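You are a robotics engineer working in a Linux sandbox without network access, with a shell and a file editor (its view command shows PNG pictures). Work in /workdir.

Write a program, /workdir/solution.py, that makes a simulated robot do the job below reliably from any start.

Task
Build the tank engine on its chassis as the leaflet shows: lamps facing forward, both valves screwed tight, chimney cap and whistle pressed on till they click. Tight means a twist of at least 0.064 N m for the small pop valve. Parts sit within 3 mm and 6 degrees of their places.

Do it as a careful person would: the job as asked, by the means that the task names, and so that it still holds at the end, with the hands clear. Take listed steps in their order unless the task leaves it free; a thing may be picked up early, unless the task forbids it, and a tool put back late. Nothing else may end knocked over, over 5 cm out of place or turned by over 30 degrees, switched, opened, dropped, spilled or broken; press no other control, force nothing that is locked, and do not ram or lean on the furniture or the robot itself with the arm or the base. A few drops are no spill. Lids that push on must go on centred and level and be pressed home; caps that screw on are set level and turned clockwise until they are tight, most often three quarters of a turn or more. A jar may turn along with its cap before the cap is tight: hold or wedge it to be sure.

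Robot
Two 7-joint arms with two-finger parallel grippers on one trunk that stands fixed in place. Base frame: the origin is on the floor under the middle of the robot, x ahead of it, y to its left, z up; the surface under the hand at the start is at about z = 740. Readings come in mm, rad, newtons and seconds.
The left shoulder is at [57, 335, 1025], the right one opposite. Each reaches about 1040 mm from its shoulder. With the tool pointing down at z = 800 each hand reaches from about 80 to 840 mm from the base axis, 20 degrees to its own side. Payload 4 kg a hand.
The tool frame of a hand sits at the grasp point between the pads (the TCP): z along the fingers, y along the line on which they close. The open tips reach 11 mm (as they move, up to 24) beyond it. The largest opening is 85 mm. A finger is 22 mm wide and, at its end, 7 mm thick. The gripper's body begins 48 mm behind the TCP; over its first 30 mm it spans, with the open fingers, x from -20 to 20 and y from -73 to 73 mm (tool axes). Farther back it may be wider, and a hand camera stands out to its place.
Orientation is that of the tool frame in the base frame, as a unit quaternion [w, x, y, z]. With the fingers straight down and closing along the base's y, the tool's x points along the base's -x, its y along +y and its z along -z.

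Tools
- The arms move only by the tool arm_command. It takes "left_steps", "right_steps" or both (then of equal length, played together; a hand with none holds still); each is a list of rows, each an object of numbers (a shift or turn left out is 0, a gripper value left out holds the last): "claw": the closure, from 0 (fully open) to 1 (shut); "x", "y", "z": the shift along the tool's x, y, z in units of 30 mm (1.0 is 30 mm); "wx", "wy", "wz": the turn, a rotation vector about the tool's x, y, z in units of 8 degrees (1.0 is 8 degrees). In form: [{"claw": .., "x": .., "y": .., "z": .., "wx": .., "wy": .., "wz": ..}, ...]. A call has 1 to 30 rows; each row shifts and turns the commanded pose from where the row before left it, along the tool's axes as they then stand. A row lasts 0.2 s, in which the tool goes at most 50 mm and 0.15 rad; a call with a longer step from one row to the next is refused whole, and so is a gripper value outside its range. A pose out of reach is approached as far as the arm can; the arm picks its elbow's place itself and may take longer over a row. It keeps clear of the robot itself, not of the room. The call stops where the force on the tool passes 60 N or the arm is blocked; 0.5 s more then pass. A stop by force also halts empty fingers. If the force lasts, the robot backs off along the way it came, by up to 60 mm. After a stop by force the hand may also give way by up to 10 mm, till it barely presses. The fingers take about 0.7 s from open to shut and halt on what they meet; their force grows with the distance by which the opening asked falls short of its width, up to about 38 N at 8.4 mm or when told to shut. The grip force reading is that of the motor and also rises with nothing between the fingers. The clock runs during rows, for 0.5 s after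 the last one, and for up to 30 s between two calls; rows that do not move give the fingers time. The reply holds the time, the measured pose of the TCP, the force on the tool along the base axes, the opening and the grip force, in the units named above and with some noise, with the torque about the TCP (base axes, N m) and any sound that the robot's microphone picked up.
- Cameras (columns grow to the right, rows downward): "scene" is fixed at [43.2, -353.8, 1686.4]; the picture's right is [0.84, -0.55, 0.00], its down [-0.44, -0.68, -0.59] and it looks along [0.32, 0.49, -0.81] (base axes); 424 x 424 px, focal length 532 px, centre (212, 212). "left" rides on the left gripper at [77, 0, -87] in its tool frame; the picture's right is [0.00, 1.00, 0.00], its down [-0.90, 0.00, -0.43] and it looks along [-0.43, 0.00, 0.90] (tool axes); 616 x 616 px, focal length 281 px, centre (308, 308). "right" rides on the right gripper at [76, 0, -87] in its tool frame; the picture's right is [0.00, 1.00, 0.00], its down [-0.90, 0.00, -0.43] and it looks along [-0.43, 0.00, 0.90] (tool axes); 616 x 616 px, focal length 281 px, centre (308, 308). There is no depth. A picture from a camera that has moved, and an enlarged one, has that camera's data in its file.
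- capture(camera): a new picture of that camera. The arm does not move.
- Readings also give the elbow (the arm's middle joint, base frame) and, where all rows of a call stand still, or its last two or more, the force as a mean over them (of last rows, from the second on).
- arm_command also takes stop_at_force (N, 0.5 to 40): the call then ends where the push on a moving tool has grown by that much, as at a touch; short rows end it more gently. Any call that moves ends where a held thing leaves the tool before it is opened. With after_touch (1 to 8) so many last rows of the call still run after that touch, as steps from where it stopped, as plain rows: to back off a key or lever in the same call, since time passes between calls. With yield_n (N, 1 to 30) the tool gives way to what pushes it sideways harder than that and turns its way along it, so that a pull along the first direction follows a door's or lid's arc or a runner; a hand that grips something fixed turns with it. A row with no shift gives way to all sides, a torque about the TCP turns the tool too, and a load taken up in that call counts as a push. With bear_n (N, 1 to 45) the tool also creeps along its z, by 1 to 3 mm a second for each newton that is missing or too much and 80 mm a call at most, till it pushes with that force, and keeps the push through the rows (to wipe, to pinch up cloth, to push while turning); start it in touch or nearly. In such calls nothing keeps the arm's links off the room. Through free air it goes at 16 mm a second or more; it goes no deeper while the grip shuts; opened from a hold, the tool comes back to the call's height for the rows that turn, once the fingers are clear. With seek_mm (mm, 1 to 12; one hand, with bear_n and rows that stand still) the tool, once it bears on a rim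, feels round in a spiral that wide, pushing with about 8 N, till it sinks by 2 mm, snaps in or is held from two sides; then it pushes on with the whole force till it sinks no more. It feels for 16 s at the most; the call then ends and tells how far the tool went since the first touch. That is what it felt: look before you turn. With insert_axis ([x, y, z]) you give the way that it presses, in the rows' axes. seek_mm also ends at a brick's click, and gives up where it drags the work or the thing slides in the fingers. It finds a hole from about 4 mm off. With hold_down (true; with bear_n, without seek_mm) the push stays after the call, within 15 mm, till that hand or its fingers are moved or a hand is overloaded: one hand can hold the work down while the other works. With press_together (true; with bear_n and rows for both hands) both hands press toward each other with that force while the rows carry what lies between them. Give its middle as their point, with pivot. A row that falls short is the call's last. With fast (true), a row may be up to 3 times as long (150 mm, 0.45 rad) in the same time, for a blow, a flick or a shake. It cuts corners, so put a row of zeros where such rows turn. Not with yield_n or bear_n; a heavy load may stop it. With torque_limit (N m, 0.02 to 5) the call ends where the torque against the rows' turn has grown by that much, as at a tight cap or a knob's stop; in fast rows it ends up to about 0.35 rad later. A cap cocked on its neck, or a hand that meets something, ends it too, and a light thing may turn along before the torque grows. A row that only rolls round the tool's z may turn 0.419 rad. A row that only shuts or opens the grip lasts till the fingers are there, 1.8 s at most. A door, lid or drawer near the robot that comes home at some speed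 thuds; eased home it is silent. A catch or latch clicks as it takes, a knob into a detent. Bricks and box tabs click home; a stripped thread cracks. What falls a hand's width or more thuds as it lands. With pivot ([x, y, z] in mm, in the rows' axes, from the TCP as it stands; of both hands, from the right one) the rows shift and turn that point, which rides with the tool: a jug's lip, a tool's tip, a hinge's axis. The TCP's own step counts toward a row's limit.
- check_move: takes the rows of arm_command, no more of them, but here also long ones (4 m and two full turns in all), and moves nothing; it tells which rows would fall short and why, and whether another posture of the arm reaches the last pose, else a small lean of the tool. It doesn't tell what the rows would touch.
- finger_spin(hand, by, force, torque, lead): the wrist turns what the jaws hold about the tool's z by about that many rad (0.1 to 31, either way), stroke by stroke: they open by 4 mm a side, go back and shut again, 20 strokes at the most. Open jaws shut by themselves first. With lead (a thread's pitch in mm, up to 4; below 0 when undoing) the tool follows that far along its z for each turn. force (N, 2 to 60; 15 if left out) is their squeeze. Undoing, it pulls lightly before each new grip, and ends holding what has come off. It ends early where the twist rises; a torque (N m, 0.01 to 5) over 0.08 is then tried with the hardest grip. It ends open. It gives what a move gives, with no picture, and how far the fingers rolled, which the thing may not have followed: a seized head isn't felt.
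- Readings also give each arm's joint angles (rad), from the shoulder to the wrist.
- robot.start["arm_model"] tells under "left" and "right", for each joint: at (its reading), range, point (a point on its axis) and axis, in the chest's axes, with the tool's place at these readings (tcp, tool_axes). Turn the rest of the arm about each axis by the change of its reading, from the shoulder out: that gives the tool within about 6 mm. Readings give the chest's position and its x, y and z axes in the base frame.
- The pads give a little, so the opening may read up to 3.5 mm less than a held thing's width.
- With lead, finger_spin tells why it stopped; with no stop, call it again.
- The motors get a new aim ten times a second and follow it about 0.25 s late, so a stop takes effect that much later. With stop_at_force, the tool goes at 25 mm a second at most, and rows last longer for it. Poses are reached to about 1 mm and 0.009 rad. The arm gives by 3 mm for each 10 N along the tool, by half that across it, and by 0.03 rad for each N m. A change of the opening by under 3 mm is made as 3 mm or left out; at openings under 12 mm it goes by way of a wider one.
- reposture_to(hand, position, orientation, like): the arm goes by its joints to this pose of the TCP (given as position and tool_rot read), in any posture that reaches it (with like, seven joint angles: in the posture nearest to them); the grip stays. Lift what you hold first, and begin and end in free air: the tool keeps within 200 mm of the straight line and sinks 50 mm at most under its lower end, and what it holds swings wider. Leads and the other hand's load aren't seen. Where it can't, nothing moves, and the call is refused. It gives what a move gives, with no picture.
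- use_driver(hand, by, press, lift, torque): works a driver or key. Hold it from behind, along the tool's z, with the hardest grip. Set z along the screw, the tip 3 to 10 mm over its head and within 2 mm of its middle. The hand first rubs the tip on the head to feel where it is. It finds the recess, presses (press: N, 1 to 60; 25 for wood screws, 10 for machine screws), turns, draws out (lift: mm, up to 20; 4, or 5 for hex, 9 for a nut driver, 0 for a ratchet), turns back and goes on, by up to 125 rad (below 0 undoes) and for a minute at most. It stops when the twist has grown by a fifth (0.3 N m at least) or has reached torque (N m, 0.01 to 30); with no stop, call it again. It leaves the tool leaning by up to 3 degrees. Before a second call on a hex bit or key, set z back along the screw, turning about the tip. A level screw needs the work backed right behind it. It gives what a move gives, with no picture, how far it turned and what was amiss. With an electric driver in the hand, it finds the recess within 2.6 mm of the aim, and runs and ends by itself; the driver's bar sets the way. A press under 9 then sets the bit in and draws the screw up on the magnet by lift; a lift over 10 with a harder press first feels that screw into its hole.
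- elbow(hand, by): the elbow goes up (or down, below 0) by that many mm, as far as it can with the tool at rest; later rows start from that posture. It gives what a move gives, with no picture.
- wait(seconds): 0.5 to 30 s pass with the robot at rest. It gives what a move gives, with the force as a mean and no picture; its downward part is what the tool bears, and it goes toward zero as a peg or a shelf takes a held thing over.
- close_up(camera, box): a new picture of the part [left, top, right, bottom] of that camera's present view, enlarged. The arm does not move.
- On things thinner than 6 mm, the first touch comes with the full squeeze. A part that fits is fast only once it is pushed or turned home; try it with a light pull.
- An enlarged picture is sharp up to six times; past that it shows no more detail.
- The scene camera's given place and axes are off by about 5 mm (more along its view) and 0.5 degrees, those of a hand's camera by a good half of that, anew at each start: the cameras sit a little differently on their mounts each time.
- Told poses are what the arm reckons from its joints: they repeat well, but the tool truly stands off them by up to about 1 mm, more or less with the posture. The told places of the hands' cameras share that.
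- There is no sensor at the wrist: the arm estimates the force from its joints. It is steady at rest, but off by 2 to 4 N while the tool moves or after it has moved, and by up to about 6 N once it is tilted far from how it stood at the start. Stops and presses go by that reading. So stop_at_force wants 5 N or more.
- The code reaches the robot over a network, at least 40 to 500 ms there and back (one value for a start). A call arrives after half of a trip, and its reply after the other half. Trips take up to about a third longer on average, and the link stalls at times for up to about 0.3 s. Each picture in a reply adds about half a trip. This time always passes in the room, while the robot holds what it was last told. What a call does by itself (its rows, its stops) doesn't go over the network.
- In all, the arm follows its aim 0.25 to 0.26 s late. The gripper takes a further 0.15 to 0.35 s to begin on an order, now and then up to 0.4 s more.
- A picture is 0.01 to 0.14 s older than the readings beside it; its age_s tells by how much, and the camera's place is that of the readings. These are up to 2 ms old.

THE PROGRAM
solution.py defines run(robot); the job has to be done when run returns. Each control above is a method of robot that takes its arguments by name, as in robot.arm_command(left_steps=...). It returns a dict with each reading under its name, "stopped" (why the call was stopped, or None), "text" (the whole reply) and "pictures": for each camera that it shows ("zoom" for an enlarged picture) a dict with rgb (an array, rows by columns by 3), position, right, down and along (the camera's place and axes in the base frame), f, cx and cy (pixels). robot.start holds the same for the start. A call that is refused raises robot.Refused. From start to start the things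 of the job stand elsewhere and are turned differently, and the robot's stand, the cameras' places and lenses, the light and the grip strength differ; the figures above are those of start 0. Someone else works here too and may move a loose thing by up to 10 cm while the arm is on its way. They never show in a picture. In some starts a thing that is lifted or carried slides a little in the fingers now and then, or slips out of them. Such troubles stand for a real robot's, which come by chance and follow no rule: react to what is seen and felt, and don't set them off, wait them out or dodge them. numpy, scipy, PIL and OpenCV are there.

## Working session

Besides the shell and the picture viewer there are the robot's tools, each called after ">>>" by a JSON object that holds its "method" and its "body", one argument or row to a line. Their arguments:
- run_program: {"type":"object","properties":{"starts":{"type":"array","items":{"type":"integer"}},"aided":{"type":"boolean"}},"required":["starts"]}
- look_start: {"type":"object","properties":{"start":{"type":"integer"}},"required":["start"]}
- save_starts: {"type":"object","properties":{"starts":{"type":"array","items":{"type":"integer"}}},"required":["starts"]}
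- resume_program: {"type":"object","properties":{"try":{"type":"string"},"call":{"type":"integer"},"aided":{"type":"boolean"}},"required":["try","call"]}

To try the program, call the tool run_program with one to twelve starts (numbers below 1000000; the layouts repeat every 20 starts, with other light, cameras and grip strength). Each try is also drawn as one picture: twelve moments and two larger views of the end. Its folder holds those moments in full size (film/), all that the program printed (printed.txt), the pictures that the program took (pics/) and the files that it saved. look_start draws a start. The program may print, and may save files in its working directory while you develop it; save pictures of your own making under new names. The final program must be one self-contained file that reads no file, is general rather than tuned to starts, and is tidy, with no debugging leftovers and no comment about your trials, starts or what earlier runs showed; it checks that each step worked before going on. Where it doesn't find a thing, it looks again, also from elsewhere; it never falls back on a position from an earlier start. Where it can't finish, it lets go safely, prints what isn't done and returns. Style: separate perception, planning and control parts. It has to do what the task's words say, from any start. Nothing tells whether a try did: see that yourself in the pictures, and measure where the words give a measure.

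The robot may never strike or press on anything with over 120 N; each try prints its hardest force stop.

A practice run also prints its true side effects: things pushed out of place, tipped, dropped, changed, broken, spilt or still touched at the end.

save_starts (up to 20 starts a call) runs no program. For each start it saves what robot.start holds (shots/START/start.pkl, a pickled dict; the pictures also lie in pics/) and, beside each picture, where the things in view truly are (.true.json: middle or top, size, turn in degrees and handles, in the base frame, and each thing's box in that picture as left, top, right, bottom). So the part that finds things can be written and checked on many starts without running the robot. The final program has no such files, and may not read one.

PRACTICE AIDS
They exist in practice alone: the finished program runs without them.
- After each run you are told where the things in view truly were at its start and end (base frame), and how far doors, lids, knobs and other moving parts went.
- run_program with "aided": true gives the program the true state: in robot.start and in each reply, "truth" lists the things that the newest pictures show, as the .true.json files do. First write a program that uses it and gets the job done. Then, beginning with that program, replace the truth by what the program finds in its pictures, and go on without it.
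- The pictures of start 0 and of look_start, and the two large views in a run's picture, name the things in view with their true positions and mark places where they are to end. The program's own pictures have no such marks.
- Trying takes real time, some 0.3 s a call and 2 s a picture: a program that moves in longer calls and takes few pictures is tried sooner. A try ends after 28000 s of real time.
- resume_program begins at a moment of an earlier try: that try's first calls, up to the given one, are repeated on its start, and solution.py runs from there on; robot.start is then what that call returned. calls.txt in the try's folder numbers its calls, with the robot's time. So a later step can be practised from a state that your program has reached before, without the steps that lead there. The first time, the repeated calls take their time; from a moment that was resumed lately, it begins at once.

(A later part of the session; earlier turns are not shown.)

```bash
cd /workdir && cat src/a_geometry.py src/c1_edges.py
```

```text
"""Builds the tank engine on its chassis, in the order of the leaflet.

Lengths are in mm and angles in degrees unless noted. A pose is a 4 x 4 matrix.
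The file has five parts: geometry, the kit, perception, planning, and control with the job itself.
"""
import contextlib
import itertools
import math
from collections import Counter, namedtuple
from dataclasses import dataclass
from functools import cached_property, lru_cache

import cv2
import numpy as np
from scipy.spatial import ConvexHull, cKDTree
from scipy.spatial.transform import Rotation

# ======================================================================================
# Geometry
# ======================================================================================

X, Y, Z = np.eye(3)


def unit(v):
    v = np.asarray(v, float)
    return v / np.maximum(np.linalg.norm(v, axis=-1, keepdims=True), 1e-12)


def batches(count, size):
    """Slices that take a long array piece by piece, to spare memory."""
    return [slice(first, first + size) for first in range(0, count, size)]


def pose(rotation=None, position=(0, 0, 0)):
    T = np.eye(4)
    if rotation is not None:
        T[:3, :3] = rotation
    T[:3, 3] = position
    return T


def shift(x=0.0, y=0.0, z=0.0):
    return pose(position=(x, y, z))


def turn(axis, degrees):
    return pose(Rotation.from_rotvec(unit(axis) * math.radians(degrees)).as_matrix())


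def inverse(T):
    return pose(T[:3, :3].T, -T[:3, :3].T @ T[:3, 3])


def apply(T, points):
    return np.asarray(points, float) @ T[:3, :3].T + T[:3, 3]


def rotation_vector(R):
    return Rotation.from_matrix(R).as_rotvec()


def angle_between(a, b):
    return math.degrees(math.acos(float(np.clip(unit(a) @ unit(b), -1, 1))))


def yaw_of(T):
    return math.degrees(math.atan2(T[1, 0] - T[0, 1], T[0, 0] + T[1, 1]))


def swing(a, b):
    """The shortest turn that takes direction a to direction b."""
    axis = np.cross(unit(a), unit(b))
    if np.linalg.norm(axis) < 1e-9:
        axis = np.cross(a, X if abs(unit(a)[0]) < 0.9 else Y)
    return turn(axis, angle_between(a, b))


def nudged(T, step):
    """T shifted by step[:3] and turned about its own origin by step[3:] (rad), in the outer axes."""
    return pose(Rotation.from_rotvec(step[3:]).as_matrix() @ T[:3, :3], T[:3, 3] + step[:3])


def difference(T, T0):
    """The step for which nudged(T0, step) is T."""
    return np.concatenate([T[:3, 3] - T0[:3, 3], rotation_vector(T[:3, :3] @ T0[:3, :3].T)])


Loft = namedtuple('Loft', 'rings colours')


def loft(rings, colour, closed=True):
    """A skin over rings of points, each anticlockwise about the way from the first to the last."""
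    rings = [np.asarray(ring, float) for ring in rings]
    colours = list(colour) if isinstance(colour, (list, tuple)) else [colour] * (len(rings) - 1)
    if closed:
        rings = [rings[0] * 0 + rings[0].mean(0)] + rings + [rings[-1] * 0 + rings[-1].mean(0)]
        colours = colours[:1] + colours + colours[-1:]
    return Loft(np.array(rings), colours)


def moved(T, skin):
    return Loft(apply(T, skin.rings), skin.colours)


def lathe(profile, colour, sides=24):
    """A turned shape about z; the profile lists (radius, height) from the foot outward and up."""
    a = np.arange(sides) * 2 * np.pi / sides
    rings = [np.stack([r * np.cos(a), r * np.sin(a), 0 * a + z], 1) for r, z in profile]
    return loft(rings, colour, closed=False)


def rod(radius, z0, z1, colour, sides=24):
    return lathe([(0, z0), (radius, z0), (radius, z1), (0, z1)], colour, sides)


def rectangle(half_x, half_y, z, radius=0.0):
    ring = []
    for quarter, (sx, sy) in enumerate([(1, 1), (-1, 1), (-1, -1), (1, -1)]):
        for a in np.radians(90 * quarter + np.array([0, 45, 90] if radius else [0])):
            ring.append([sx * (half_x - radius) + radius * np.cos(a), sy * (half_y - radius) + radius * np.sin(a), z])
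    return np.array(ring)


def block(half_x, half_y, z0, z1, colour, x=0.0, y=0.0, radius=0.0, socket=0.0):
    """A box; with a radius its upper and upright edges are rounded, and it may be hollow from below for some depth."""
    rings = [rectangle(half_x - 3, half_y - 3, z, radius / 100) for z in (z0 + socket, z0) if socket]
    rings += [rectangle(half_x, half_y, z0, radius), rectangle(half_x, half_y, z1 - radius, radius)]
    if radius:
        for inset, drop in [(0.293 * radius, 0.293 * radius), (0.99 * radius, 0)]:
            rings.append(rectangle(half_x - inset, half_y - inset, z1 - drop, radius - inset))
    return moved(shift(x, y), loft(rings, colour))


class Mesh:
    """Faces and edges of a set of lofts."""

    def __init__(self, *skins):
        quads, colours, ends, sides, count = [], [], [], [], 0
        for rings, band_colours in skins:
            bands, n = len(rings) - 1, rings.shape[1]
            following = np.roll(rings, -1, 1)
            quads.append(np.stack([rings[:-1], following[:-1], following[1:], rings[1:]], 2).reshape(-1, 4, 3))
            colours.append(np.repeat(band_colours, n))
            face = count + np.arange(bands * n).reshape(bands, n)
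            ends.append(np.stack([rings[1:-1], following[1:-1]], 2).reshape(-1, 2, 3))
            sides.append(np.stack([face[:-1], face[1:]], 2).reshape(-1, 2))
            ends.append(np.stack([rings[:-1], rings[1:]], 2).reshape(-1, 2, 3))
            sides.append(np.stack([np.roll(face, 1, 1), face], 2).reshape(-1, 2))
            count += bands * n
        self.quads, self.colours = np.concatenate(quads), np.concatenate(colours)
        self.ends, self.sides = np.concatenate(ends), np.concatenate(sides)
        cross = np.cross(self.quads[:, 2] - self.quads[:, 0], self.quads[:, 3] - self.quads[:, 1])
        self.normals, self.areas = unit(cross), np.linalg.norm(cross, axis=1) / 2
        self.offsets = (self.normals * self.quads[:, 0]).sum(1)
        first, second = self.sides.T
        self.sharp = ((self.normals[first] * self.normals[second]).sum(1) < math.cos(math.radians(33))) \
            | (self.colours[first] != self.colours[second])
        self.corners = np.unique(self.quads.reshape(-1, 3).round(3), axis=0)
        self.low, self.high = self.corners.min(0), self.corners.max(0)
        self.middle = (self.low + self.high) / 2
        self.radius = float(np.linalg.norm(self.corners - self.middle, axis=1).max())

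    def facing(self, eye):
        return self.normals @ eye > self.offsets

    def cast(self, eye, rays):
        """For rays from the eye, in the mesh's frame: how many ray lengths to the first face, and which it is."""
        reach, face = np.full(len(rays), np.inf), np.full(len(rays), -1)
        to_middle = self.middle - eye
        near = np.flatnonzero(np.linalg.norm(np.cross(unit(rays), to_middle), axis=1) <= self.radius)
        if not len(near):
            return reach, face
        front = np.flatnonzero(self.facing(eye))
        corners = self.quads[front] - eye
        walls = np.cross(corners, np.roll(corners, -1, 1)).astype(np.float32)
        for batch in batches(len(near), 4000):
            directions = rays[near[batch]].astype(np.float32)
            inside = np.ones((len(directions), len(front)), bool)
            for k in range(4):
                inside &= directions @ walls[:, k].T <= 0
            i, j = np.nonzero(inside)
            i, j = near[batch][i], front[j]
            t = (self.offsets[j] - self.normals[j] @ eye) / np.minimum((self.normals[j] * rays[i]).sum(1), -1e-12)
            order = np.argsort(-t)
            reach[i[order]], face[i[order]] = t[order], j[order]
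        return reach, face

    @lru_cache(maxsize=None)
    def surface(self, spacing):
        """Points spread over the faces, about so far apart, with the face that each lies on."""
        points, faces = [], []
        for index, (a, b, c, d) in enumerate(self.quads):
            across = max(np.linalg.norm(b - a), np.linalg.norm(c - d))
            along = max(np.linalg.norm(d - a), np.linalg.norm(c - b))
            u, v = np.meshgrid(*[np.linspace(0.02, 0.98, int(length / spacing * 1.5) + 2) for length in (across, along)])
            u, v = u.reshape(-1, 1), v.reshape(-1, 1)
            points.append((a * (1 - u) + b * u) * (1 - v) + (d * (1 - u) + c * u) * v)
            faces.append(np.full(len(u), index))
        points, faces = np.concatenate(points), np.concatenate(faces)
        outermost = np.argsort(-np.linalg.norm(points - self.middle, axis=1))
        keep = outermost[np.unique(np.floor(points[outermost] / spacing), axis=0, return_index=True)[1]]
        return points[keep], faces[keep]


# ======================================================================================
# Perception
# ======================================================================================

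class View:
    """A picture with its camera. `mount` is the measured correction to the camera's told place.

    `tints` collects the colour of the board's wood in the pictures of one camera.
    """

    def __init__(self, picture, mount=None, blockers=(), tints=None):
        self.tints = [] if tints is None else tints
        self.rgb = np.ascontiguousarray(picture['rgb'][..., :3])
        self.f, self.centre = float(picture['f']), np.array([picture['cx'], picture['cy']], float)
        axes = np.array([picture['right'], picture['down'], picture['along']], float).T
        self.told = pose(Rotation.from_matrix(axes).as_matrix(), picture['position'])
        self.blockers = list(blockers)
        self.size = np.array(self.rgb.shape[1::-1])
        self.set_mount(np.eye(4) if mount is None else mount)

    def set_mount(self, mount):
        self.mount, self.pose = mount, self.told @ mount
        self.eye, self.axes = self.pose[:3, 3], self.pose[:3, :3]

    def project(self, points):
        """Pixels and depths of points."""
        local = (np.asarray(points, float) - self.eye) @ self.axes
        depth = np.maximum(local[..., 2], 1.0)
        return self.centre + self.f * local[..., :2] / depth[..., None], depth

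    def rays(self, pixels):
        flat = (np.asarray(pixels, float) - self.centre) / self.f
        return np.concatenate([flat, np.ones(flat.shape[:-1] + (1,))], -1) @ self.axes.T

    def on_level(self, pixels, z):
        rays = self.rays(pixels)
        return self.eye + rays * ((z - self.eye[2]) / np.minimum(rays[..., 2], -1e-3))[..., None]

    def within(self, pixels, margin=2):
        return ((pixels > margin) & (pixels < self.size - margin)).all(-1)

    def cast(self, mesh, T, rays):
        return mesh.cast(apply(inverse(T), self.eye), rays @ T[:3, :3])

    def hidden(self, points, others, slack=1.0):
        """Which points lie behind the fingers or behind one of the other (mesh, pose) pairs."""
        rays = points - self.eye
        limit = 1 - slack / np.linalg.norm(rays, axis=1)
        hidden = np.zeros(len(points), bool)
        for mesh, T in itertools.chain(self.blockers, others):
            hidden |= self.cast(mesh, T, rays)[0] < limit
        return hidden

    @lru_cache(maxsize=16)
    def smoothed(self, level):
        """The logarithm of the colours, blurred over 2 ** (level / 2) pixels."""
        return cv2.GaussianBlur(np.log(self.rgb.astype(np.float32) + 25), (0, 0), 2 ** (level / 2))


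def sample(image, pixels):
    """Image values at an (n, m, 2) array of pixel positions."""
    grid = (pixels - 0.5).astype(np.float32)
    return cv2.remap(image, grid[..., 0], grid[..., 1], cv2.INTER_LINEAR, borderMode=cv2.BORDER_REPLICATE)


Edges = namedtuple('Edges', 'view points pixels normals scale outline edge along offsets strengths')


def expected_edges(view, mesh, T, others=(), count=260):
    """Points on the edges of a mesh that the view should show, with their image normals."""
    eye = apply(inverse(T), view.eye)
    first, second = mesh.facing(eye)[mesh.sides].T
    rough = (mesh.colours[mesh.sides] == ROUGH).T
    shown = np.flatnonzero(((first != second) | (first & second & mesh.sharp)) & ~(rough[0] & rough[1]))
    ends, depths = view.project(apply(T, mesh.ends[shown]))
    lengths = np.linalg.norm(ends[:, 1] - ends[:, 0], axis=1) * (depths.min(1) > 20)
    total = np.concatenate([[0], np.cumsum(np.minimum(lengths, 2000))])
    marks = np.arange(0.5, min(count * 8, total[-1] / 2)) * max(total[-1] / (count * 8), 2)
    index = np.minimum(np.searchsorted(total, marks) - 1, len(shown) - 1)
    along = (marks - total[index]) / np.maximum(total[index + 1] - total[index], 1e-9)
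    edge = shown[index]
    points = mesh.ends[edge, 0] + along[:, None] * (mesh.ends[edge, 1] - mesh.ends[edge, 0])
    pixels, depths = view.project(apply(T, points))
    keep = np.flatnonzero(view.within(pixels, 4))
    keep = keep[::max(1, round(len(keep) / (2 * count)))]
    if len(keep):
        keep = keep[~view.hidden(apply(T, points[keep]), [(mesh, T)], 0.4)]
    if len(keep):
        keep = keep[~view.hidden(apply(T, points[keep]), others, 2.0)]
    tangents = unit(ends[index[keep], 1] - ends[index[keep], 0])
    normals = np.stack([tangents[:, 1], -tangents[:, 0]], 1)
    outline = (first != second)[edge[keep]]
    return Edges(view, points[keep], pixels[keep], normals, view.f / depths[keep], outline, edge[keep], along[keep],
                 None, None)


def measured_edges(edges, reach):
    """Looks to both sides of each expected point, `reach` mm far, for the three best changes of colour."""
    step = max(reach * float(np.median(edges.scale)) / 12, 0.6)
    ticks = np.arange(-14, 15) * step
    line = edges.pixels[:, None] + ticks[None, :, None] * edges.normals[:, None]
    tangents = edges.normals[:, None, ::-1] * [-1, 1]
    image = edges.view.smoothed(round(2 * math.log2(max(0.7, 0.7 * step))))
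    profile = sum(sample(image, line + tangents * k * max(step, 1.5)) for k in (-1, 0, 1)) / 3
    change = profile[:, 2:] - profile[:, :-2]
    grey = change.mean(2, keepdims=True)
    slope = np.linalg.norm(grey + 2 * (change - grey), axis=2)
    before, here, after = slope[:, :-2], slope[:, 1:-1], slope[:, 2:]
    peaks = np.where((here > before) & (here >= after), here, 0)
    offsets = ticks[2:-2] + step * 0.5 * (before - after) / np.minimum(before - 2 * here + after, -1e-6)
    best = np.argsort(-peaks, 1)[:, :3]
    peaks, offsets = np.take_along_axis(peaks, best, 1), np.take_along_axis(offsets, best, 1)
    strengths = peaks ** 2 / (peaks ** 2 + 0.08 ** 2) * np.sqrt(peaks / np.maximum(peaks[:, :1], 1e-6))
    return edges._replace(offsets=np.where(peaks > 0, offsets, 1e3), strengths=strengths)


def edge_errors(edges, T, spread):
    """How far each point is from the edge that it is taken to belong to (mm), with weight and gradient."""
    view, points = edges.view, apply(T, edges.points)
    pixels, depths = view.project(points)
    gone = ((pixels - edges.pixels) * edges.normals).sum(1)
    errors = (edges.offsets - gone[:, None]) / edges.scale[:, None]
    spread = np.maximum(spread, 0.7 / edges.scale)[:, None]
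    odds = edges.strengths * np.exp(-0.5 * np.minimum((errors / spread) ** 2, 50))
    shares = odds / (odds.sum(1, keepdims=True) + 0.2)
    weights = shares.sum(1)
    lean = ((pixels - view.centre) * edges.normals).sum(1) / view.f
    gradient = np.column_stack([edges.normals, -lean]) @ view.axes.T * (view.f / depths / edges.scale)[:, None]
    support = odds.max(1)
    return (shares * errors).sum(1) / np.maximum(weights, 1e-9), weights, gradient, points, support


Fit = namedtuple('Fit', 'pose support shown')


def looseness(T, shifts, turns, axes=np.eye(3), pivot=None):
    """The information matrix of a pose that is known to so many mm along, and degrees about, the given axes."""
    lever = np.zeros(3) if pivot is None else pivot - T[:3, 3]
    change = np.block([[axes.T, axes.T @ np.cross(np.eye(3), lever).T], [np.zeros((3, 3)), axes.T]])
    sigmas = np.concatenate([np.broadcast_to(shifts, 3), np.radians(np.broadcast_to(turns, 3))])
    return change.T @ np.diag(sigmas ** -2.0) @ change


def fit(mesh, start, views, known, others=(), reaches=(4, 2, 1), mount=None):
    """The pose near `start` at which the edges of a mesh lie on those in the views.

    `known` tells how well the start is known. With `mount`, the camera's mount is found as well and
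    set in the views. The result tells what share of the edges was found, and on how many points.
    """
    T, supports = start, []
    for reach in reaches:
        expected = [expected_edges(view, mesh, T, others) for view in views]
        found = [measured_edges(edges, reach) for edges in expected if len(edges.points) >= 8]
        for spread in np.geomspace(0.6 * reach, 0.22 * reach, 5):
            normal, right, supports = np.zeros((12, 12)), np.zeros(12), []
            normal[:6, :6], right[:6] = known, -known @ difference(T, start)
            normal[6:, 6:] = looseness(np.eye(4), (3, 3, 6), 0.4) * (1e12 if mount is None else 1)
            right[6:] = 0 if mount is None else -normal[6:, 6:] @ difference(mount, np.eye(4))
            for edges in found:
                errors, weights, gradient, points, support = edge_errors(edges, T, spread)
                axes = edges.view.told[:3, :3]
                slopes = np.hstack([gradient, np.cross(points - T[:3, 3], gradient),
                                    -gradient @ axes, -np.cross(points - edges.view.eye, gradient) @ axes])
                weights = weights * 40 / max(len(errors), 150) / np.maximum(max(0.3, spread), 0.7 / edges.scale) ** 2
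                normal += slopes.T @ (slopes * weights[:, None])
                right += slopes.T @ (weights * errors)
                supports.append(support)
            step = np.linalg.solve(normal, right)
            T = nudged(T, step[:6])
            if mount is not None:
                mount = nudged(mount, step[6:])
                for view in views:
                    view.set_mount(mount)
    supports = np.concatenate(supports + [[]])
    return Fit(T, float(supports.sum() / max(len(supports), 1)), len(supports))
```

```bash
cd /workdir && cat src/c2_search.py
```

```text
# The range of each material in brightness, red over green and green over blue: logarithms, against the board's wood.
# Further lines for a material cover its highlights and its sides, which mirror the wood.
NEUTRAL = (-0.19, -0.05), (-0.36, -0.17)
PALETTE = [
    (WOOD, (-0.85, 0.25), (-0.05, 0.06), (-0.10, 0.10)),
    (TABLE, (-0.30, 0.25), *NEUTRAL),
    (GREEN, (-2.2, 0.3), (-1.5, -0.2), (-0.2, 0.6)),
    (GREEN, (-1.3, -0.25), (-0.2, 0.02), (0.18, 0.42)),
    (BLACK, (-3.0, -0.4), (-0.18, 0.0), (-0.36, -0.08)),
    (BLACK, (-3.0, -1.25), (-0.1, 0.06), (-0.2, 0.03)),
    (BRASS, (-1.3, 0.6), (0.0, 0.33), (0.24, 1.3)),
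    (BRASS, (-0.2, 0.6), (-0.06, 0.1), (0.24, 1.3)),
    (BRASS, (0.28, 0.9), (-0.14, 0.1), (-0.2, 0.3)),
    (COPPER, (-1.5, 0.3), (0.2, 0.8), (-0.05, 0.5)),
    (WHITE, (-0.15, 0.8), *NEUTRAL),
    (WHITE, (-0.75, 0.0), (-0.08, 0.06), (-0.17, 0.05)),
    (RED, (-2.2, -0.3), (0.5, 1.8), (-0.3, 0.4)),
    (GREY, (-1.1, -0.2), *NEUTRAL),
    (STEEL, (-0.9, 0.9), (-0.19, 0.0), (-0.36, -0.1)),
    (BEECH, (-1.3, 0.05), (0.09, 0.25), (-0.03, 0.22)),
    (BROWN, (-2.0, -0.55), (0.04, 0.3), (-0.17, 0.1)),
    (PAPER, (0.0, 0.8), (-0.15, -0.02), (-0.3, -0.12)),
    (ROUGH, (-3.0, -0.4), (-0.2, 0.3), (-0.36, 0.1)),
]
SOFTNESS = (0.12, 0.04, 0.07)


def likeness(rgb, wood_at, tints):
    """For each material, how well each pixel fits it, from 0 to 1. Colours count against the wood seen in a mask, or before."""
    red, green, blue = np.log(rgb.astype(np.float32) + 12).transpose(2, 0, 1)
    features = green, red - green, green - blue
    warm = wood_at & (abs(features[1] - 0.13) < 0.09) & (abs(features[2] - 0.29) < 0.16) & (green > 4.4)
    if warm.mean() > 0.1:
        wood = [np.median(f[warm]) for f in features]
        tints.append(wood)
    else:
        wood = np.median(tints, 0) if tints else (5.15, 0.13, 0.29)
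    layers = np.zeros((ROUGH + 1,) + green.shape, np.float32)
    for material, *ranges in PALETTE:
        match = 1
        for values, middle, (low, high), soft in zip(features, wood, ranges, SOFTNESS):
            beyond = abs(values - np.float32(middle + (low + high) / 2)) - (high - low) / 2
            match = match * np.clip(1 - beyond / soft, 0, 1)
        layers[material] = np.maximum(layers[material], match)
    return layers


class Evidence:
    """The colours of a view, at half its size, beside what the things known so far would show there."""

    def __init__(self, view, things):
        self.view, self.size = view, view.size // 2
        self.rays = view.rays(np.moveaxis(np.indices(self.size[::-1])[::-1], 0, -1).reshape(-1, 2) * 2 + 1.0)
        self.depth = (TABLE_TOP - view.eye[2]) / np.minimum(self.rays[:, 2], -1e-3)
        self.shown = np.full(len(self.rays), TABLE)
        self.open = np.ones(len(self.rays), bool)
        for mesh, T in view.blockers:
            self.open &= view.cast(mesh, T, self.rays)[1] < 0
        self.things, self.explained = [], None
        self.add(*things)
        wood_at = (self.shown == WOOD) if (self.shown == WOOD).any() else self.open & (self.shown == TABLE)
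        small = cv2.resize(view.rgb, tuple(self.size), interpolation=cv2.INTER_AREA)
        self.layers = likeness(small, wood_at.reshape(self.size[::-1]), view.tints).reshape(ROUGH + 1, -1)

    def add(self, *things):
        self.things += things
        for mesh, T in (thing.body for thing in things):
            reach, face = self.view.cast(mesh, T, self.rays)
            nearer = reach < self.depth
            self.depth[nearer], self.shown[nearer], self.explained = reach[nearer], mesh.colours[face[nearer]], None

    def locate(self, points):
        """The index of each point's pixel, and whether the point is in sight."""
        pixels, depths = self.view.project(points)
        cells = np.clip(pixels / 2, 0, self.size - 1).astype(np.int32)
        index = cells[..., 1] * self.size[0] + cells[..., 0]
        return index, self.view.within(pixels, 0) & self.open[index] & (depths < self.depth[index] + 4)

    def gains(self, points, materials):
        """How much better its material fits each point's pixel than what is known to be there; and whether it is in sight."""
        if self.explained is None:
            self.explained = np.zeros(len(self.rays), np.float32)
            for material in np.unique(self.shown):
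                near = cv2.dilate((self.shown == material).astype(np.uint8).reshape(self.size[::-1]), np.ones((3, 3), np.uint8))
                self.explained = np.maximum(self.explained, self.layers[material] * near.ravel())
        index, seen = self.locate(points)
        return (self.layers[materials, index] - self.explained[index]) * seen, seen

    def match(self, kind, T):
        """For a part that is known to be there: how many of its points show in their colour, and how many are in sight."""
        shape, middle = template(kind), apply(T, kind.mesh.middle)
        index, seen = self.locate(middle + shape.points @ T[:3, :3].T)
        weights = seen * np.maximum(shape.normals @ (unit(self.view.eye - middle) @ T[:3, :3]), 0)
        return np.array([self.layers[shape.materials, index] @ weights, weights.sum()])

    def trimmings(self, kind, T):
        """The same for its knobs and such, as shares of what one view shows of them on average."""
        shape = template(kind)
        trim = (shape.materials != shape.main) & (shape.materials != ROUGH)
        points = apply(T, kind.mesh.middle + shape.points[trim])
        index, seen = self.locate(points)
        facing = (shape.normals[trim] @ T[:3, :3].T * unit(self.view.eye - points)).sum(1)
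        weights = (seen & ~self.view.hidden(points, [(kind.mesh, T)], 0.4)) * np.maximum(facing, 0)
        return np.array([self.layers[shape.materials[trim], index] @ weights, weights.sum()]) * 4 / max(trim.sum(), 1)


Template = namedtuple('Template', 'points normals materials main hull area')
COMPASS = np.array([[math.cos(a), math.sin(a)] for a in np.arange(10) * np.pi / 5])


@lru_cache(maxsize=None)
def template(kind):
    """Points on a part, about its middle, in random order. They favour what is seen from all round, and rare materials."""
    mesh, random, hits = kind.mesh, np.random.default_rng(0), []
    ways = unit(random.normal(size=(60, 3)))
    for way in ways:
        eye = mesh.middle + 20 * mesh.radius * way
        aims = random.uniform(-1, 1, (300, 2)) @ swing(Z, way)[:3, :2].T * mesh.radius + mesh.middle
        reach, face = mesh.cast(eye, aims - eye)
        hits.append(np.column_stack([eye + (aims - eye)[face >= 0] * reach[face >= 0, None] - mesh.middle, face[face >= 0]]))
    hits = np.concatenate(hits)
    materials = mesh.colours[hits[:, 3].astype(int)]
    odds = np.bincount(materials)[materials] ** -0.4
    chosen = hits[random.choice(len(hits), 600, replace=False, p=odds / odds.sum())]
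    points, faces = chosen[:, :3], chosen[:, 3].astype(int)
    hull = mesh.corners[np.unique((mesh.corners @ np.concatenate([ways[:20], -ways[:20]]).T).argmax(0))] - mesh.middle
    area = 16 * mesh.radius ** 2 * len(hits) / (60 * 300)
    return Template(points, mesh.normals[faces], mesh.colours[faces], np.bincount(mesh.colours[faces]).argmax(), hull, area)


def halo(kind, turns, middles, item):
    """For parts in many poses: on what share of a line round their outline their main material shows in a view."""
    shape = template(kind)
    hull = middles[:, None] + shape.hull @ turns.transpose(0, 2, 1)
    outermost = (item.view.project(hull)[0] @ COMPASS.T).argmax(1)
    ring = np.take_along_axis(hull, outermost[..., None], 1) + (4 + 0.08 * kind.mesh.radius) * COMPASS @ item.view.axes[:, :2].T
    steps = np.roll(ring, 1, 1) - ring
    lengths = np.linalg.norm(steps @ item.view.axes[:, :2], axis=2)
    shown = sum(np.maximum(item.gains(ring + t * steps, shape.main)[0], 0) for t in (0.25, 0.75)) / 2
    return (shown * lengths).sum(1) / lengths.sum(1)


def colour_scores(kind, turns, middles, evidence, count, strict=1.0):
    """For parts in many poses: the area (mm2) in a view that their colours explain anew, and that as a share of it all.

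    The same colours just outside a part's outline count against it, as far as the score is strict.
    """
    points, normals, materials = (values[:count] for values in template(kind)[:3])
    total, weight, views = np.zeros((3, len(turns)))
    for item in evidence:
        pixels, depths = item.view.project(middles)
        near = np.flatnonzero(item.view.within(pixels, -0.5 * kind.mesh.radius * item.view.f / depths[:, None]))
        facing = np.maximum(np.einsum('ni,nij->nj', unit(item.view.eye - middles[near]), turns[near]) @ normals.T, 0)
        gains, seen = item.gains(middles[near, None] + points @ turns[near].transpose(0, 2, 1), materials)
        gains, seen = (gains * facing).sum(1), (seen * facing).sum(1)
        hopeful = near[gains > 0]
        total[near] += gains
        total[hopeful] -= 0.7 * strict * halo(kind, turns[hopeful], middles[hopeful], item) * seen[gains > 0]
        weight[near] += seen
        views[near] += seen / np.maximum(facing.sum(1), 1e-6)
    return total / np.maximum(views, 1) * template(kind).area / len(points), total / np.maximum(weight, 0.1 * len(points))


@lru_cache(maxsize=None)
def rests(kind):
    """The turns in which a part can lie on a level surface. The one in which it is laid out comes first."""
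    sides = [turn(axis, 90) for axis in {0: [Y], 1: [Y, -Y, X, -X], 2: [Y, X]}[kind.folds]]
    ends = [np.eye(4), turn(X, 180)] * kind.standing
    return np.array(sides + ends if kind is WHISTLE else ends + sides)[:, :3, :3]


def overturned(kind, T):
    """Whether a part lies otherwise than such parts are laid out."""
    return T[2, 2] < (-0.7 if kind in (VALVE, WHISTLE) else 0.8)


def apart(kind, turns, middles, other_turn, other_middle):
    """Roughly how far the ends of parts in these poses are from those of another."""
    sideways = [np.linalg.norm(turns[..., 0] - sign * other_turn[:, 0], axis=-1) for sign in (1, -1)]
    spun = {0: 0, 1: sideways[0], 2: np.minimum(*sideways)}[kind.folds]
    swung = np.linalg.norm(turns[..., 2] - other_turn[:, 2], axis=-1)
    return np.linalg.norm(middles - other_middle, axis=-1) + 0.7 * kind.mesh.radius * np.maximum(swung, spun)


def square(spot, half):
    return np.array([spot[0] - half, spot[1] - half, spot[0] + half, spot[1] + half])


def colour_candidates(kind, evidence, scene, zone, tumbled, effort):
    """The poses in a zone (x0, y0, x1, y1) that the colours speak most for, by rounds of random trials near the best.

    A part that has tumbled may lie in any way and on top of other things.
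    """
    random, mesh, shape = np.random.default_rng(effort), kind.mesh, template(kind)
    feet = np.concatenate([shape.points[:30], shape.hull])
    terrain = scene.terrain().at if tumbled else scene.ground

    def random_turns(n):
        lying = rests(kind)[random.integers(len(rests(kind)) if tumbled else 1, size=n)]
        level = Rotation.from_rotvec(random.uniform(0, 2 * np.pi, (n, 1)) * Z).as_matrix() @ lying
        return np.where(random.random((n, 1, 1)) < 0.4 * tumbled, Rotation.random(n, random).as_matrix(), level)

    n = effort * int(np.clip((zone[2] - zone[0]) * (zone[3] - zone[1]) / (3 if tumbled else 0.7 * min(mesh.radius, 30)), 3000, 32000))
    turns = random_turns(n)
    middles = np.column_stack([random.uniform(zone[:2], zone[2:], (n, 2)), random.choice([0.0, 2000.0], n)])
    for spread, keep in [(0.5, 40), (0.35, 30), (0.22, 22), (0.13, 16), (0.08, 12), (0.04, 10), (0, 3 + kind.count + 2 * tumbled)]:
        scores, count = np.zeros(len(turns)), 36 if len(turns) == n else 100 if spread > 0.15 else 220
        for batch in batches(len(turns), 2000):
            reach = feet @ turns[batch].transpose(0, 2, 1)
            low, high = ((level(reach + middles[batch, None]) - reach[..., 2]).max(1) for level in (scene.ground, terrain))
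            middles[batch, 2] = np.clip(middles[batch, 2], low, np.maximum(low, high))
            scores[batch] = colour_scores(kind, turns[batch], middles[batch], evidence, count, 1 - 1.7 * spread)[0]
        scores[((middles[:, :2] < zone[:2]) | (middles[:, :2] > zone[2:])).any(1)] = 0
        if not tumbled:
            tilt = np.degrees(np.arccos(np.clip(turns[:, 2] @ rests(kind)[0, 2], -1, 1)))
            scores[tilt > np.where(abs(scene.inset(middles)) < mesh.radius, min(35, 700 / mesh.radius), 0.1)] = 0
        best = []
        while len(best) < keep * (1 + effort) / 2 and scores.max() > 0.01 * shape.area:
            best.append(scores.argmax())
            scores[apart(kind, turns, middles, turns[best[-1]], middles[best[-1]]) < 0.55 * mesh.radius] = 0
            scores[np.linalg.norm(middles - middles[best[-1]], axis=1) < mesh.radius] *= 0.93 if tumbled else 0.75
        if not spread or not best:
            return [pose(turns[i], middles[i] - turns[i] @ mesh.middle) for i in best]
        parents = np.repeat(best, 50)
        noise = random.normal(size=(len(parents), 6)) * spread * random.random((len(parents), 1))
        noise[:, 3:5] *= random.random((len(parents), 1)) < 0.35
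        noise[:, 5] += np.pi / 2 * random.integers(4, size=len(parents)) * (random.random(len(parents)) < 0.15)
        noise[::50] = 0
        middles = middles[parents] + noise[:, :3] * min(mesh.radius, 60)
        turns = Rotation.from_rotvec(noise[:, 3:] * [1.5, 1.5, 1]).as_matrix() @ turns[parents]
        fresh = (random.random(len(parents)) < spread) & (np.arange(len(parents)) % 50 > 0)
        turns[fresh] = random_turns(len(parents))[fresh]


def footing(kind, T):
    """The height of the surface on which a part would rest in this pose."""
    if kind is VALVE:
        return T[2, 3] - VALVE_FLATS / 2
    return T[2, 3] if T[2, 2] > 0.999 else apply(T, kind.mesh.corners)[:, 2].min()


def levelled(kind, T, scene, tolerance=4.0):
    """The pose of a part that lies flat on the board or on the table within so many degrees of T, or None."""
    ups = rests(kind)[:, 2]
    up = ups[np.argmax(ups @ T[2, :3])]
    if kind.folds == 0 and abs(up[2]) < 0.5:
        up = unit(T[2, :3] * [1, 1, 0])
        if kind is VALVE:
            up = apply(turn(Z, 60 * round(math.degrees(math.atan2(up[1], up[0])) / 60)), X)
    middle = apply(T, kind.mesh.middle)
    result = shift(*middle) @ swing(T[:3, :3] @ up, Z) @ shift(*-middle) @ T
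    rise = scene.ground(middle) - footing(kind, result)
    flat = abs(T[2, :3] @ up) > math.cos(math.radians(tolerance)) or kind is VALVE and abs(T[2, 2]) < math.sin(math.radians(tolerance))
    return shift(z=rise) @ result if flat and abs(rise) < 3 + 0.15 * tolerance else None


def with_symmetry(kind, T, known):
    """Adds that a round part's turn about its own axis is of no concern."""
    return known + looseness(T, 1e3, (1e3, 1e3, 0.1), T[:3, :3]) if kind.folds == 0 and kind is not VALVE else known


def lying_loose(kind, T, slack, level):
    """How well a part's pose is known if it may be so many mm off, and if it lies level on the ground or not."""
    rise, tilt = (0.4, 0.3) if level else (0.6 * slack, 2 * slack)
    return with_symmetry(kind, T, looseness(T, (slack, slack, rise), (tilt, tilt, 3 * slack), pivot=apply(T, kind.mesh.middle)))


Sighting = namedtuple('Sighting', 'thing support gain merit')


def neighbours(kind, T, evidence):
    """The bodies of the known things round a part."""
    middle = apply(T, kind.mesh.middle)
    return [thing.body for thing in evidence[0].things
            if np.linalg.norm(thing.middle - middle) < thing.kind.mesh.radius + kind.mesh.radius + 50]


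def colour_gain(kind, T, evidence):
    return float(colour_scores(kind, T[None, :3, :3], apply(T, kind.mesh.middle)[None], evidence, 1000)[1][0])


def most_direct(evidence, spot):
    return sorted(evidence, key=lambda item: np.linalg.norm(item.view.project(spot)[0] - item.view.size / 2))[:4]


def tilted_fit(kind, T, views, scene, others, reaches):
    """A fit of a part that may lean on something. If it ends up in the ground, it is done again with that corner on the surface."""
    found = fit(kind.mesh, T, views, lying_loose(kind, T, reaches[0], False), others, reaches[:1] + reaches)
    corners = apply(found.pose, kind.mesh.corners)
    depths = np.where(scene.inset(corners) > 3, BOARD_TOP, TABLE_TOP) - corners[:, 2]
    if depths.max() < 2.5:
        return found
    T, foot = shift(z=depths.max()) @ found.pose, corners[depths.argmax()] + Z * depths.max()
    known = lying_loose(kind, T, 2 * reaches[0], False) + looseness(T, (1e3, 1e3, 0.4), 1e3, pivot=foot)
    return fit(kind.mesh, T, views, known, others, reaches[:1] + reaches)


def sighted(kind, T, evidence, scene, rough=True):
    """A candidate, rough or already within a few mm, fitted to the edges and judged by them and by its colours."""
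    middle, radius, others = apply(T, kind.mesh.middle), kind.mesh.radius, neighbours(kind, T, evidence)
    near = most_direct(evidence, middle)
    views = [item.view for item in near if item.view.within(item.view.project(middle)[0], -radius)]
    reaches = (9, 5, 3, 1.8) if rough and radius > 40 else (4, 2.5, 1.5) if rough else (2.5, 1.5)
    flat, found = levelled(kind, T, scene, 16), []
    if flat is not None:
        found.append(fit(kind.mesh, flat, views, lying_loose(kind, flat, reaches[0], True), others, reaches))
    if flat is None or found[0].support < 0.55 and (scene.inset(middle) < radius or overturned(kind, T)):
        free = tilted_fit(kind, T, views, scene, others, reaches)
        if flat is None or levelled(kind, free.pose, scene) is None:
            found.append(free._replace(support=0.93 * free.support))
    best = max(found, key=lambda result: result.support)
    support, gain = best.support * min(1, best.shown / 60), colour_gain(kind, best.pose, near)
    return Sighting(Thing(kind, best.pose), support, gain, support + 0.5 * gain)


def scrutiny(thing, evidence):
    """A finer merit: each view is fitted by itself, missing trimmings count against the pose, and one view is not enough."""
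    kind, others = thing.kind, neighbours(thing.kind, thing.pose, evidence)
    known, total, shown = with_symmetry(kind, thing.pose, looseness(thing.pose, 0.7, 1, pivot=thing.middle)), 0, 0
    for item in most_direct(evidence, thing.middle):
        found = fit(kind.mesh, thing.pose, [item.view], known, others, (2.5, 1.5))
        matched, due = item.trimmings(kind, found.pose)
        weight = min(found.shown, 100)
        total += weight * (found.support + 0.5 * colour_gain(kind, found.pose, [item]) - 0.5 * max(0.7 * due - matched, 0))
        shown += weight
    return total / max(shown, 150) - 0.1


def presence(kind, found, evidence):
    """How surely a known part shows as it was fitted, by its edges and its colours."""
    matched, seen = sum(item.match(kind, found.pose) for item in evidence)
    return found.support + 0.5 * matched / max(seen, 1)


def look_alikes(kind, T, tumbled):
    """The same part turned about the middle of its bulk in the ways that leave its outline much as it is."""
    mesh, result = kind.mesh, []
    bulk = mesh.quads[mesh.colours == template(kind).main].reshape(-1, 3)
    size, middle = mesh.high - mesh.low, (bulk.min(0) + bulk.max(0)) / 2
    for R in Rotation.create_group('O').as_matrix():
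        other = T @ shift(*middle) @ pose(R) @ shift(*-middle)
        same = [apart(kind, U[:3, :3], middle, other[:3, :3], middle) < 1 for U in [T] + result]
        stays = other[2, :3] @ T[2, :3] > 0.9 if kind.folds else max(abs(T[2, 2]), abs(other[2, 2])) < 0.75
        if not any(same) and (abs(abs(R) @ size - size) < 0.3 * size).all() and (tumbled or stays):
            result.append(other)
    return result


def overlap(first, second):
    """Whether two things would take up the same room: a good share of the smaller lies deep under the skin of the larger."""
    small, large = sorted((first, second), key=lambda thing: thing.kind.mesh.radius)
    mesh = small.kind.mesh
    if np.linalg.norm(small.middle - large.middle) > mesh.radius + large.kind.mesh.radius:
        return False
    inner = apply(inverse(large.pose) @ small.pose, mesh.middle + 0.7 * template(small.kind).points[:60])
    skin, faces = large.kind.mesh.surface(3.0)
    nearest = np.linalg.norm(inner[:, None] - skin, axis=2).argmin(1)
    return (((inner - skin[nearest]) * large.kind.mesh.normals[faces[nearest]]).sum(1) < 0.5).mean() > 0.35


def possible(thing, scene, terrain):
    """Whether a thing can be where it seems: on its seat, or else resting on something and in the room of nothing else."""
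    corners = apply(thing.pose, thing.kind.mesh.corners)
    return bool(scene.seat_under(thing)) or (corners[:, 2] - terrain.at(corners)).min() < 12 \
        and not any(overlap(thing, other) for other in scene.known(scene.board, scene.chassis))


def best_reading(sighting, evidence, scene, margin=0.0):
    """A sighting, or one of its look-alikes with the same side up if that is better by a margin."""
    kind = sighting.thing.kind
    rivals = [sighted(kind, T, evidence, scene) for T in look_alikes(kind, sighting.thing.pose, False)]
    return max([sighting] + rivals, key=lambda rival: rival.merit + margin * (rival is sighting))


def closest_reading(sighting, evidence, scene):
    """Of a sighting and its look-alikes with any side up, the one that stands up best to scrutiny."""
    kind, best = sighting.thing.kind, sighting._replace(merit=scrutiny(sighting.thing, evidence))
    for _ in range(0 if scene.seat_under(sighting.thing) else 2):
        rivals = [sighted(kind, T, evidence, scene) for T in look_alikes(kind, best.thing.pose, True)]
        rivals = [rival._replace(merit=scrutiny(rival.thing, evidence)) for rival in sorted(rivals, key=lambda rival: -rival.merit)[:6]]
        if all(rival.merit <= best.merit for rival in rivals):
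            break
        best = max(rivals, key=lambda rival: rival.merit)
    return best


def nearby(thing, evidence, scene):
    """Sightings of a thing round the spot where it was. A long one that has been pushed lengthwise still half shows at that spot."""
    zone = square(thing.middle, 25 + thing.kind.mesh.radius)
    found = [sighted(thing.kind, T, evidence, scene) for T in colour_candidates(thing.kind, evidence, scene, zone, False, 1)]
    return [sighting for sighting in found if not any(overlap(sighting.thing, other) for other in scene.known(scene.board, scene.chassis, thing))]


def find_things(scene, views, wanted, zone, tumbled=False, bar=0.78):
    """Looks for the wanted kinds, the large ones first, and notes in the scene those that it is sure of.

    Gives the leads to the rest: the sightings that fell short, the best first.
    """
    evidence, wanted, leads = [Evidence(view, scene.known()) for view in views], list(wanted), []
    for effort in (1, 3) if views else ():
        leads = []
        for kind in sorted(set(wanted), key=lambda kind: (-template(kind).area, kind.name)):
            lost, terrain = [thing for thing in scene.things if thing.kind is kind and thing.lost], scene.terrain()
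            candidates = [thing.pose for thing in lost]
            if any(thing.fallen for thing in lost):
                candidates += [scene.place_of(seat) for seat in scene.open_seats(kind)]
            for anyhow in {False, tumbled}:
                candidates += colour_candidates(kind, evidence, scene, zone, anyhow, effort)
            for sighting in sorted((sighted(kind, T, evidence, scene) for T in candidates), key=lambda sighting: -sighting.merit):
                if kind not in wanted or not possible(sighting.thing, scene, terrain):
                    continue
                if sighting.merit > bar - 0.25:
                    sighting = (closest_reading if tumbled else best_reading)(sighting, evidence, scene)
                if sighting.merit > bar:
                    wanted.remove(kind)
                    scene.note(sighting.thing)
                    for item in evidence:
                        item.add(sighting.thing)
                else:
                    leads.append(sighting)
    return sorted((lead for lead in leads if lead.thing.kind in wanted and lead.merit > 0.4), key=lambda lead: -lead.merit)


def fit_sheet(kind, T, views, others):
    return fit(kind.mesh, T, views, looseness(T, (8, 8, 0.2), (0.02, 0.02, 1.5)), others, (18, 11, 7, 4))


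def find_sheet(kind, views, others, near, span):
    """The board or the leaflet, within a span of a spot: first where its material ends all round its outline, then by its edges."""
    evidence, face = [Evidence(view, []) for view in views], np.argmax(kind.mesh.normals[:, 2] * kind.mesh.areas)
    material, corners = {BOARD: (WOOD, rectangle(*BOARD.mesh.high)), CARD: (PAPER, kind.mesh.quads[face])}[kind]
    sides = list(zip(corners, np.roll(corners, 1, 0)))
    outline = np.concatenate([np.linspace(a, b, 25) for a, b in sides])
    outward = np.repeat([unit((a + b) / 2 - corners.mean(0)) for a, b in sides], 25, 0)
    origins = np.stack(np.meshgrid(*[np.arange(-half, half + 1, 11) for half in span], [0]), -1).reshape(-1, 1, 3) + [*near, TABLE_TOP]
    trials = []
    for yaw in np.arange(-20, 21, 2):
        scores = 0
        for item in evidence:
            (inner, inner_seen), (outer, outer_seen) = (item.locate(apply(turn(Z, yaw), outline + margin * outward) + origins)
                                                        for margin in (-8, 11))
            scores += (item.layers[material, inner] * (1 - item.layers[material, outer]) * inner_seen * outer_seen).sum(1)
        trials.append((scores.max(), shift(*origins[scores.argmax(), 0]) @ turn(Z, yaw)))
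    T = max(trials, key=lambda trial: trial[0])[1]
    found = fit_sheet(kind, T, views, others)
    return Thing(kind, found.pose) if found.support > 0.3 else None
```

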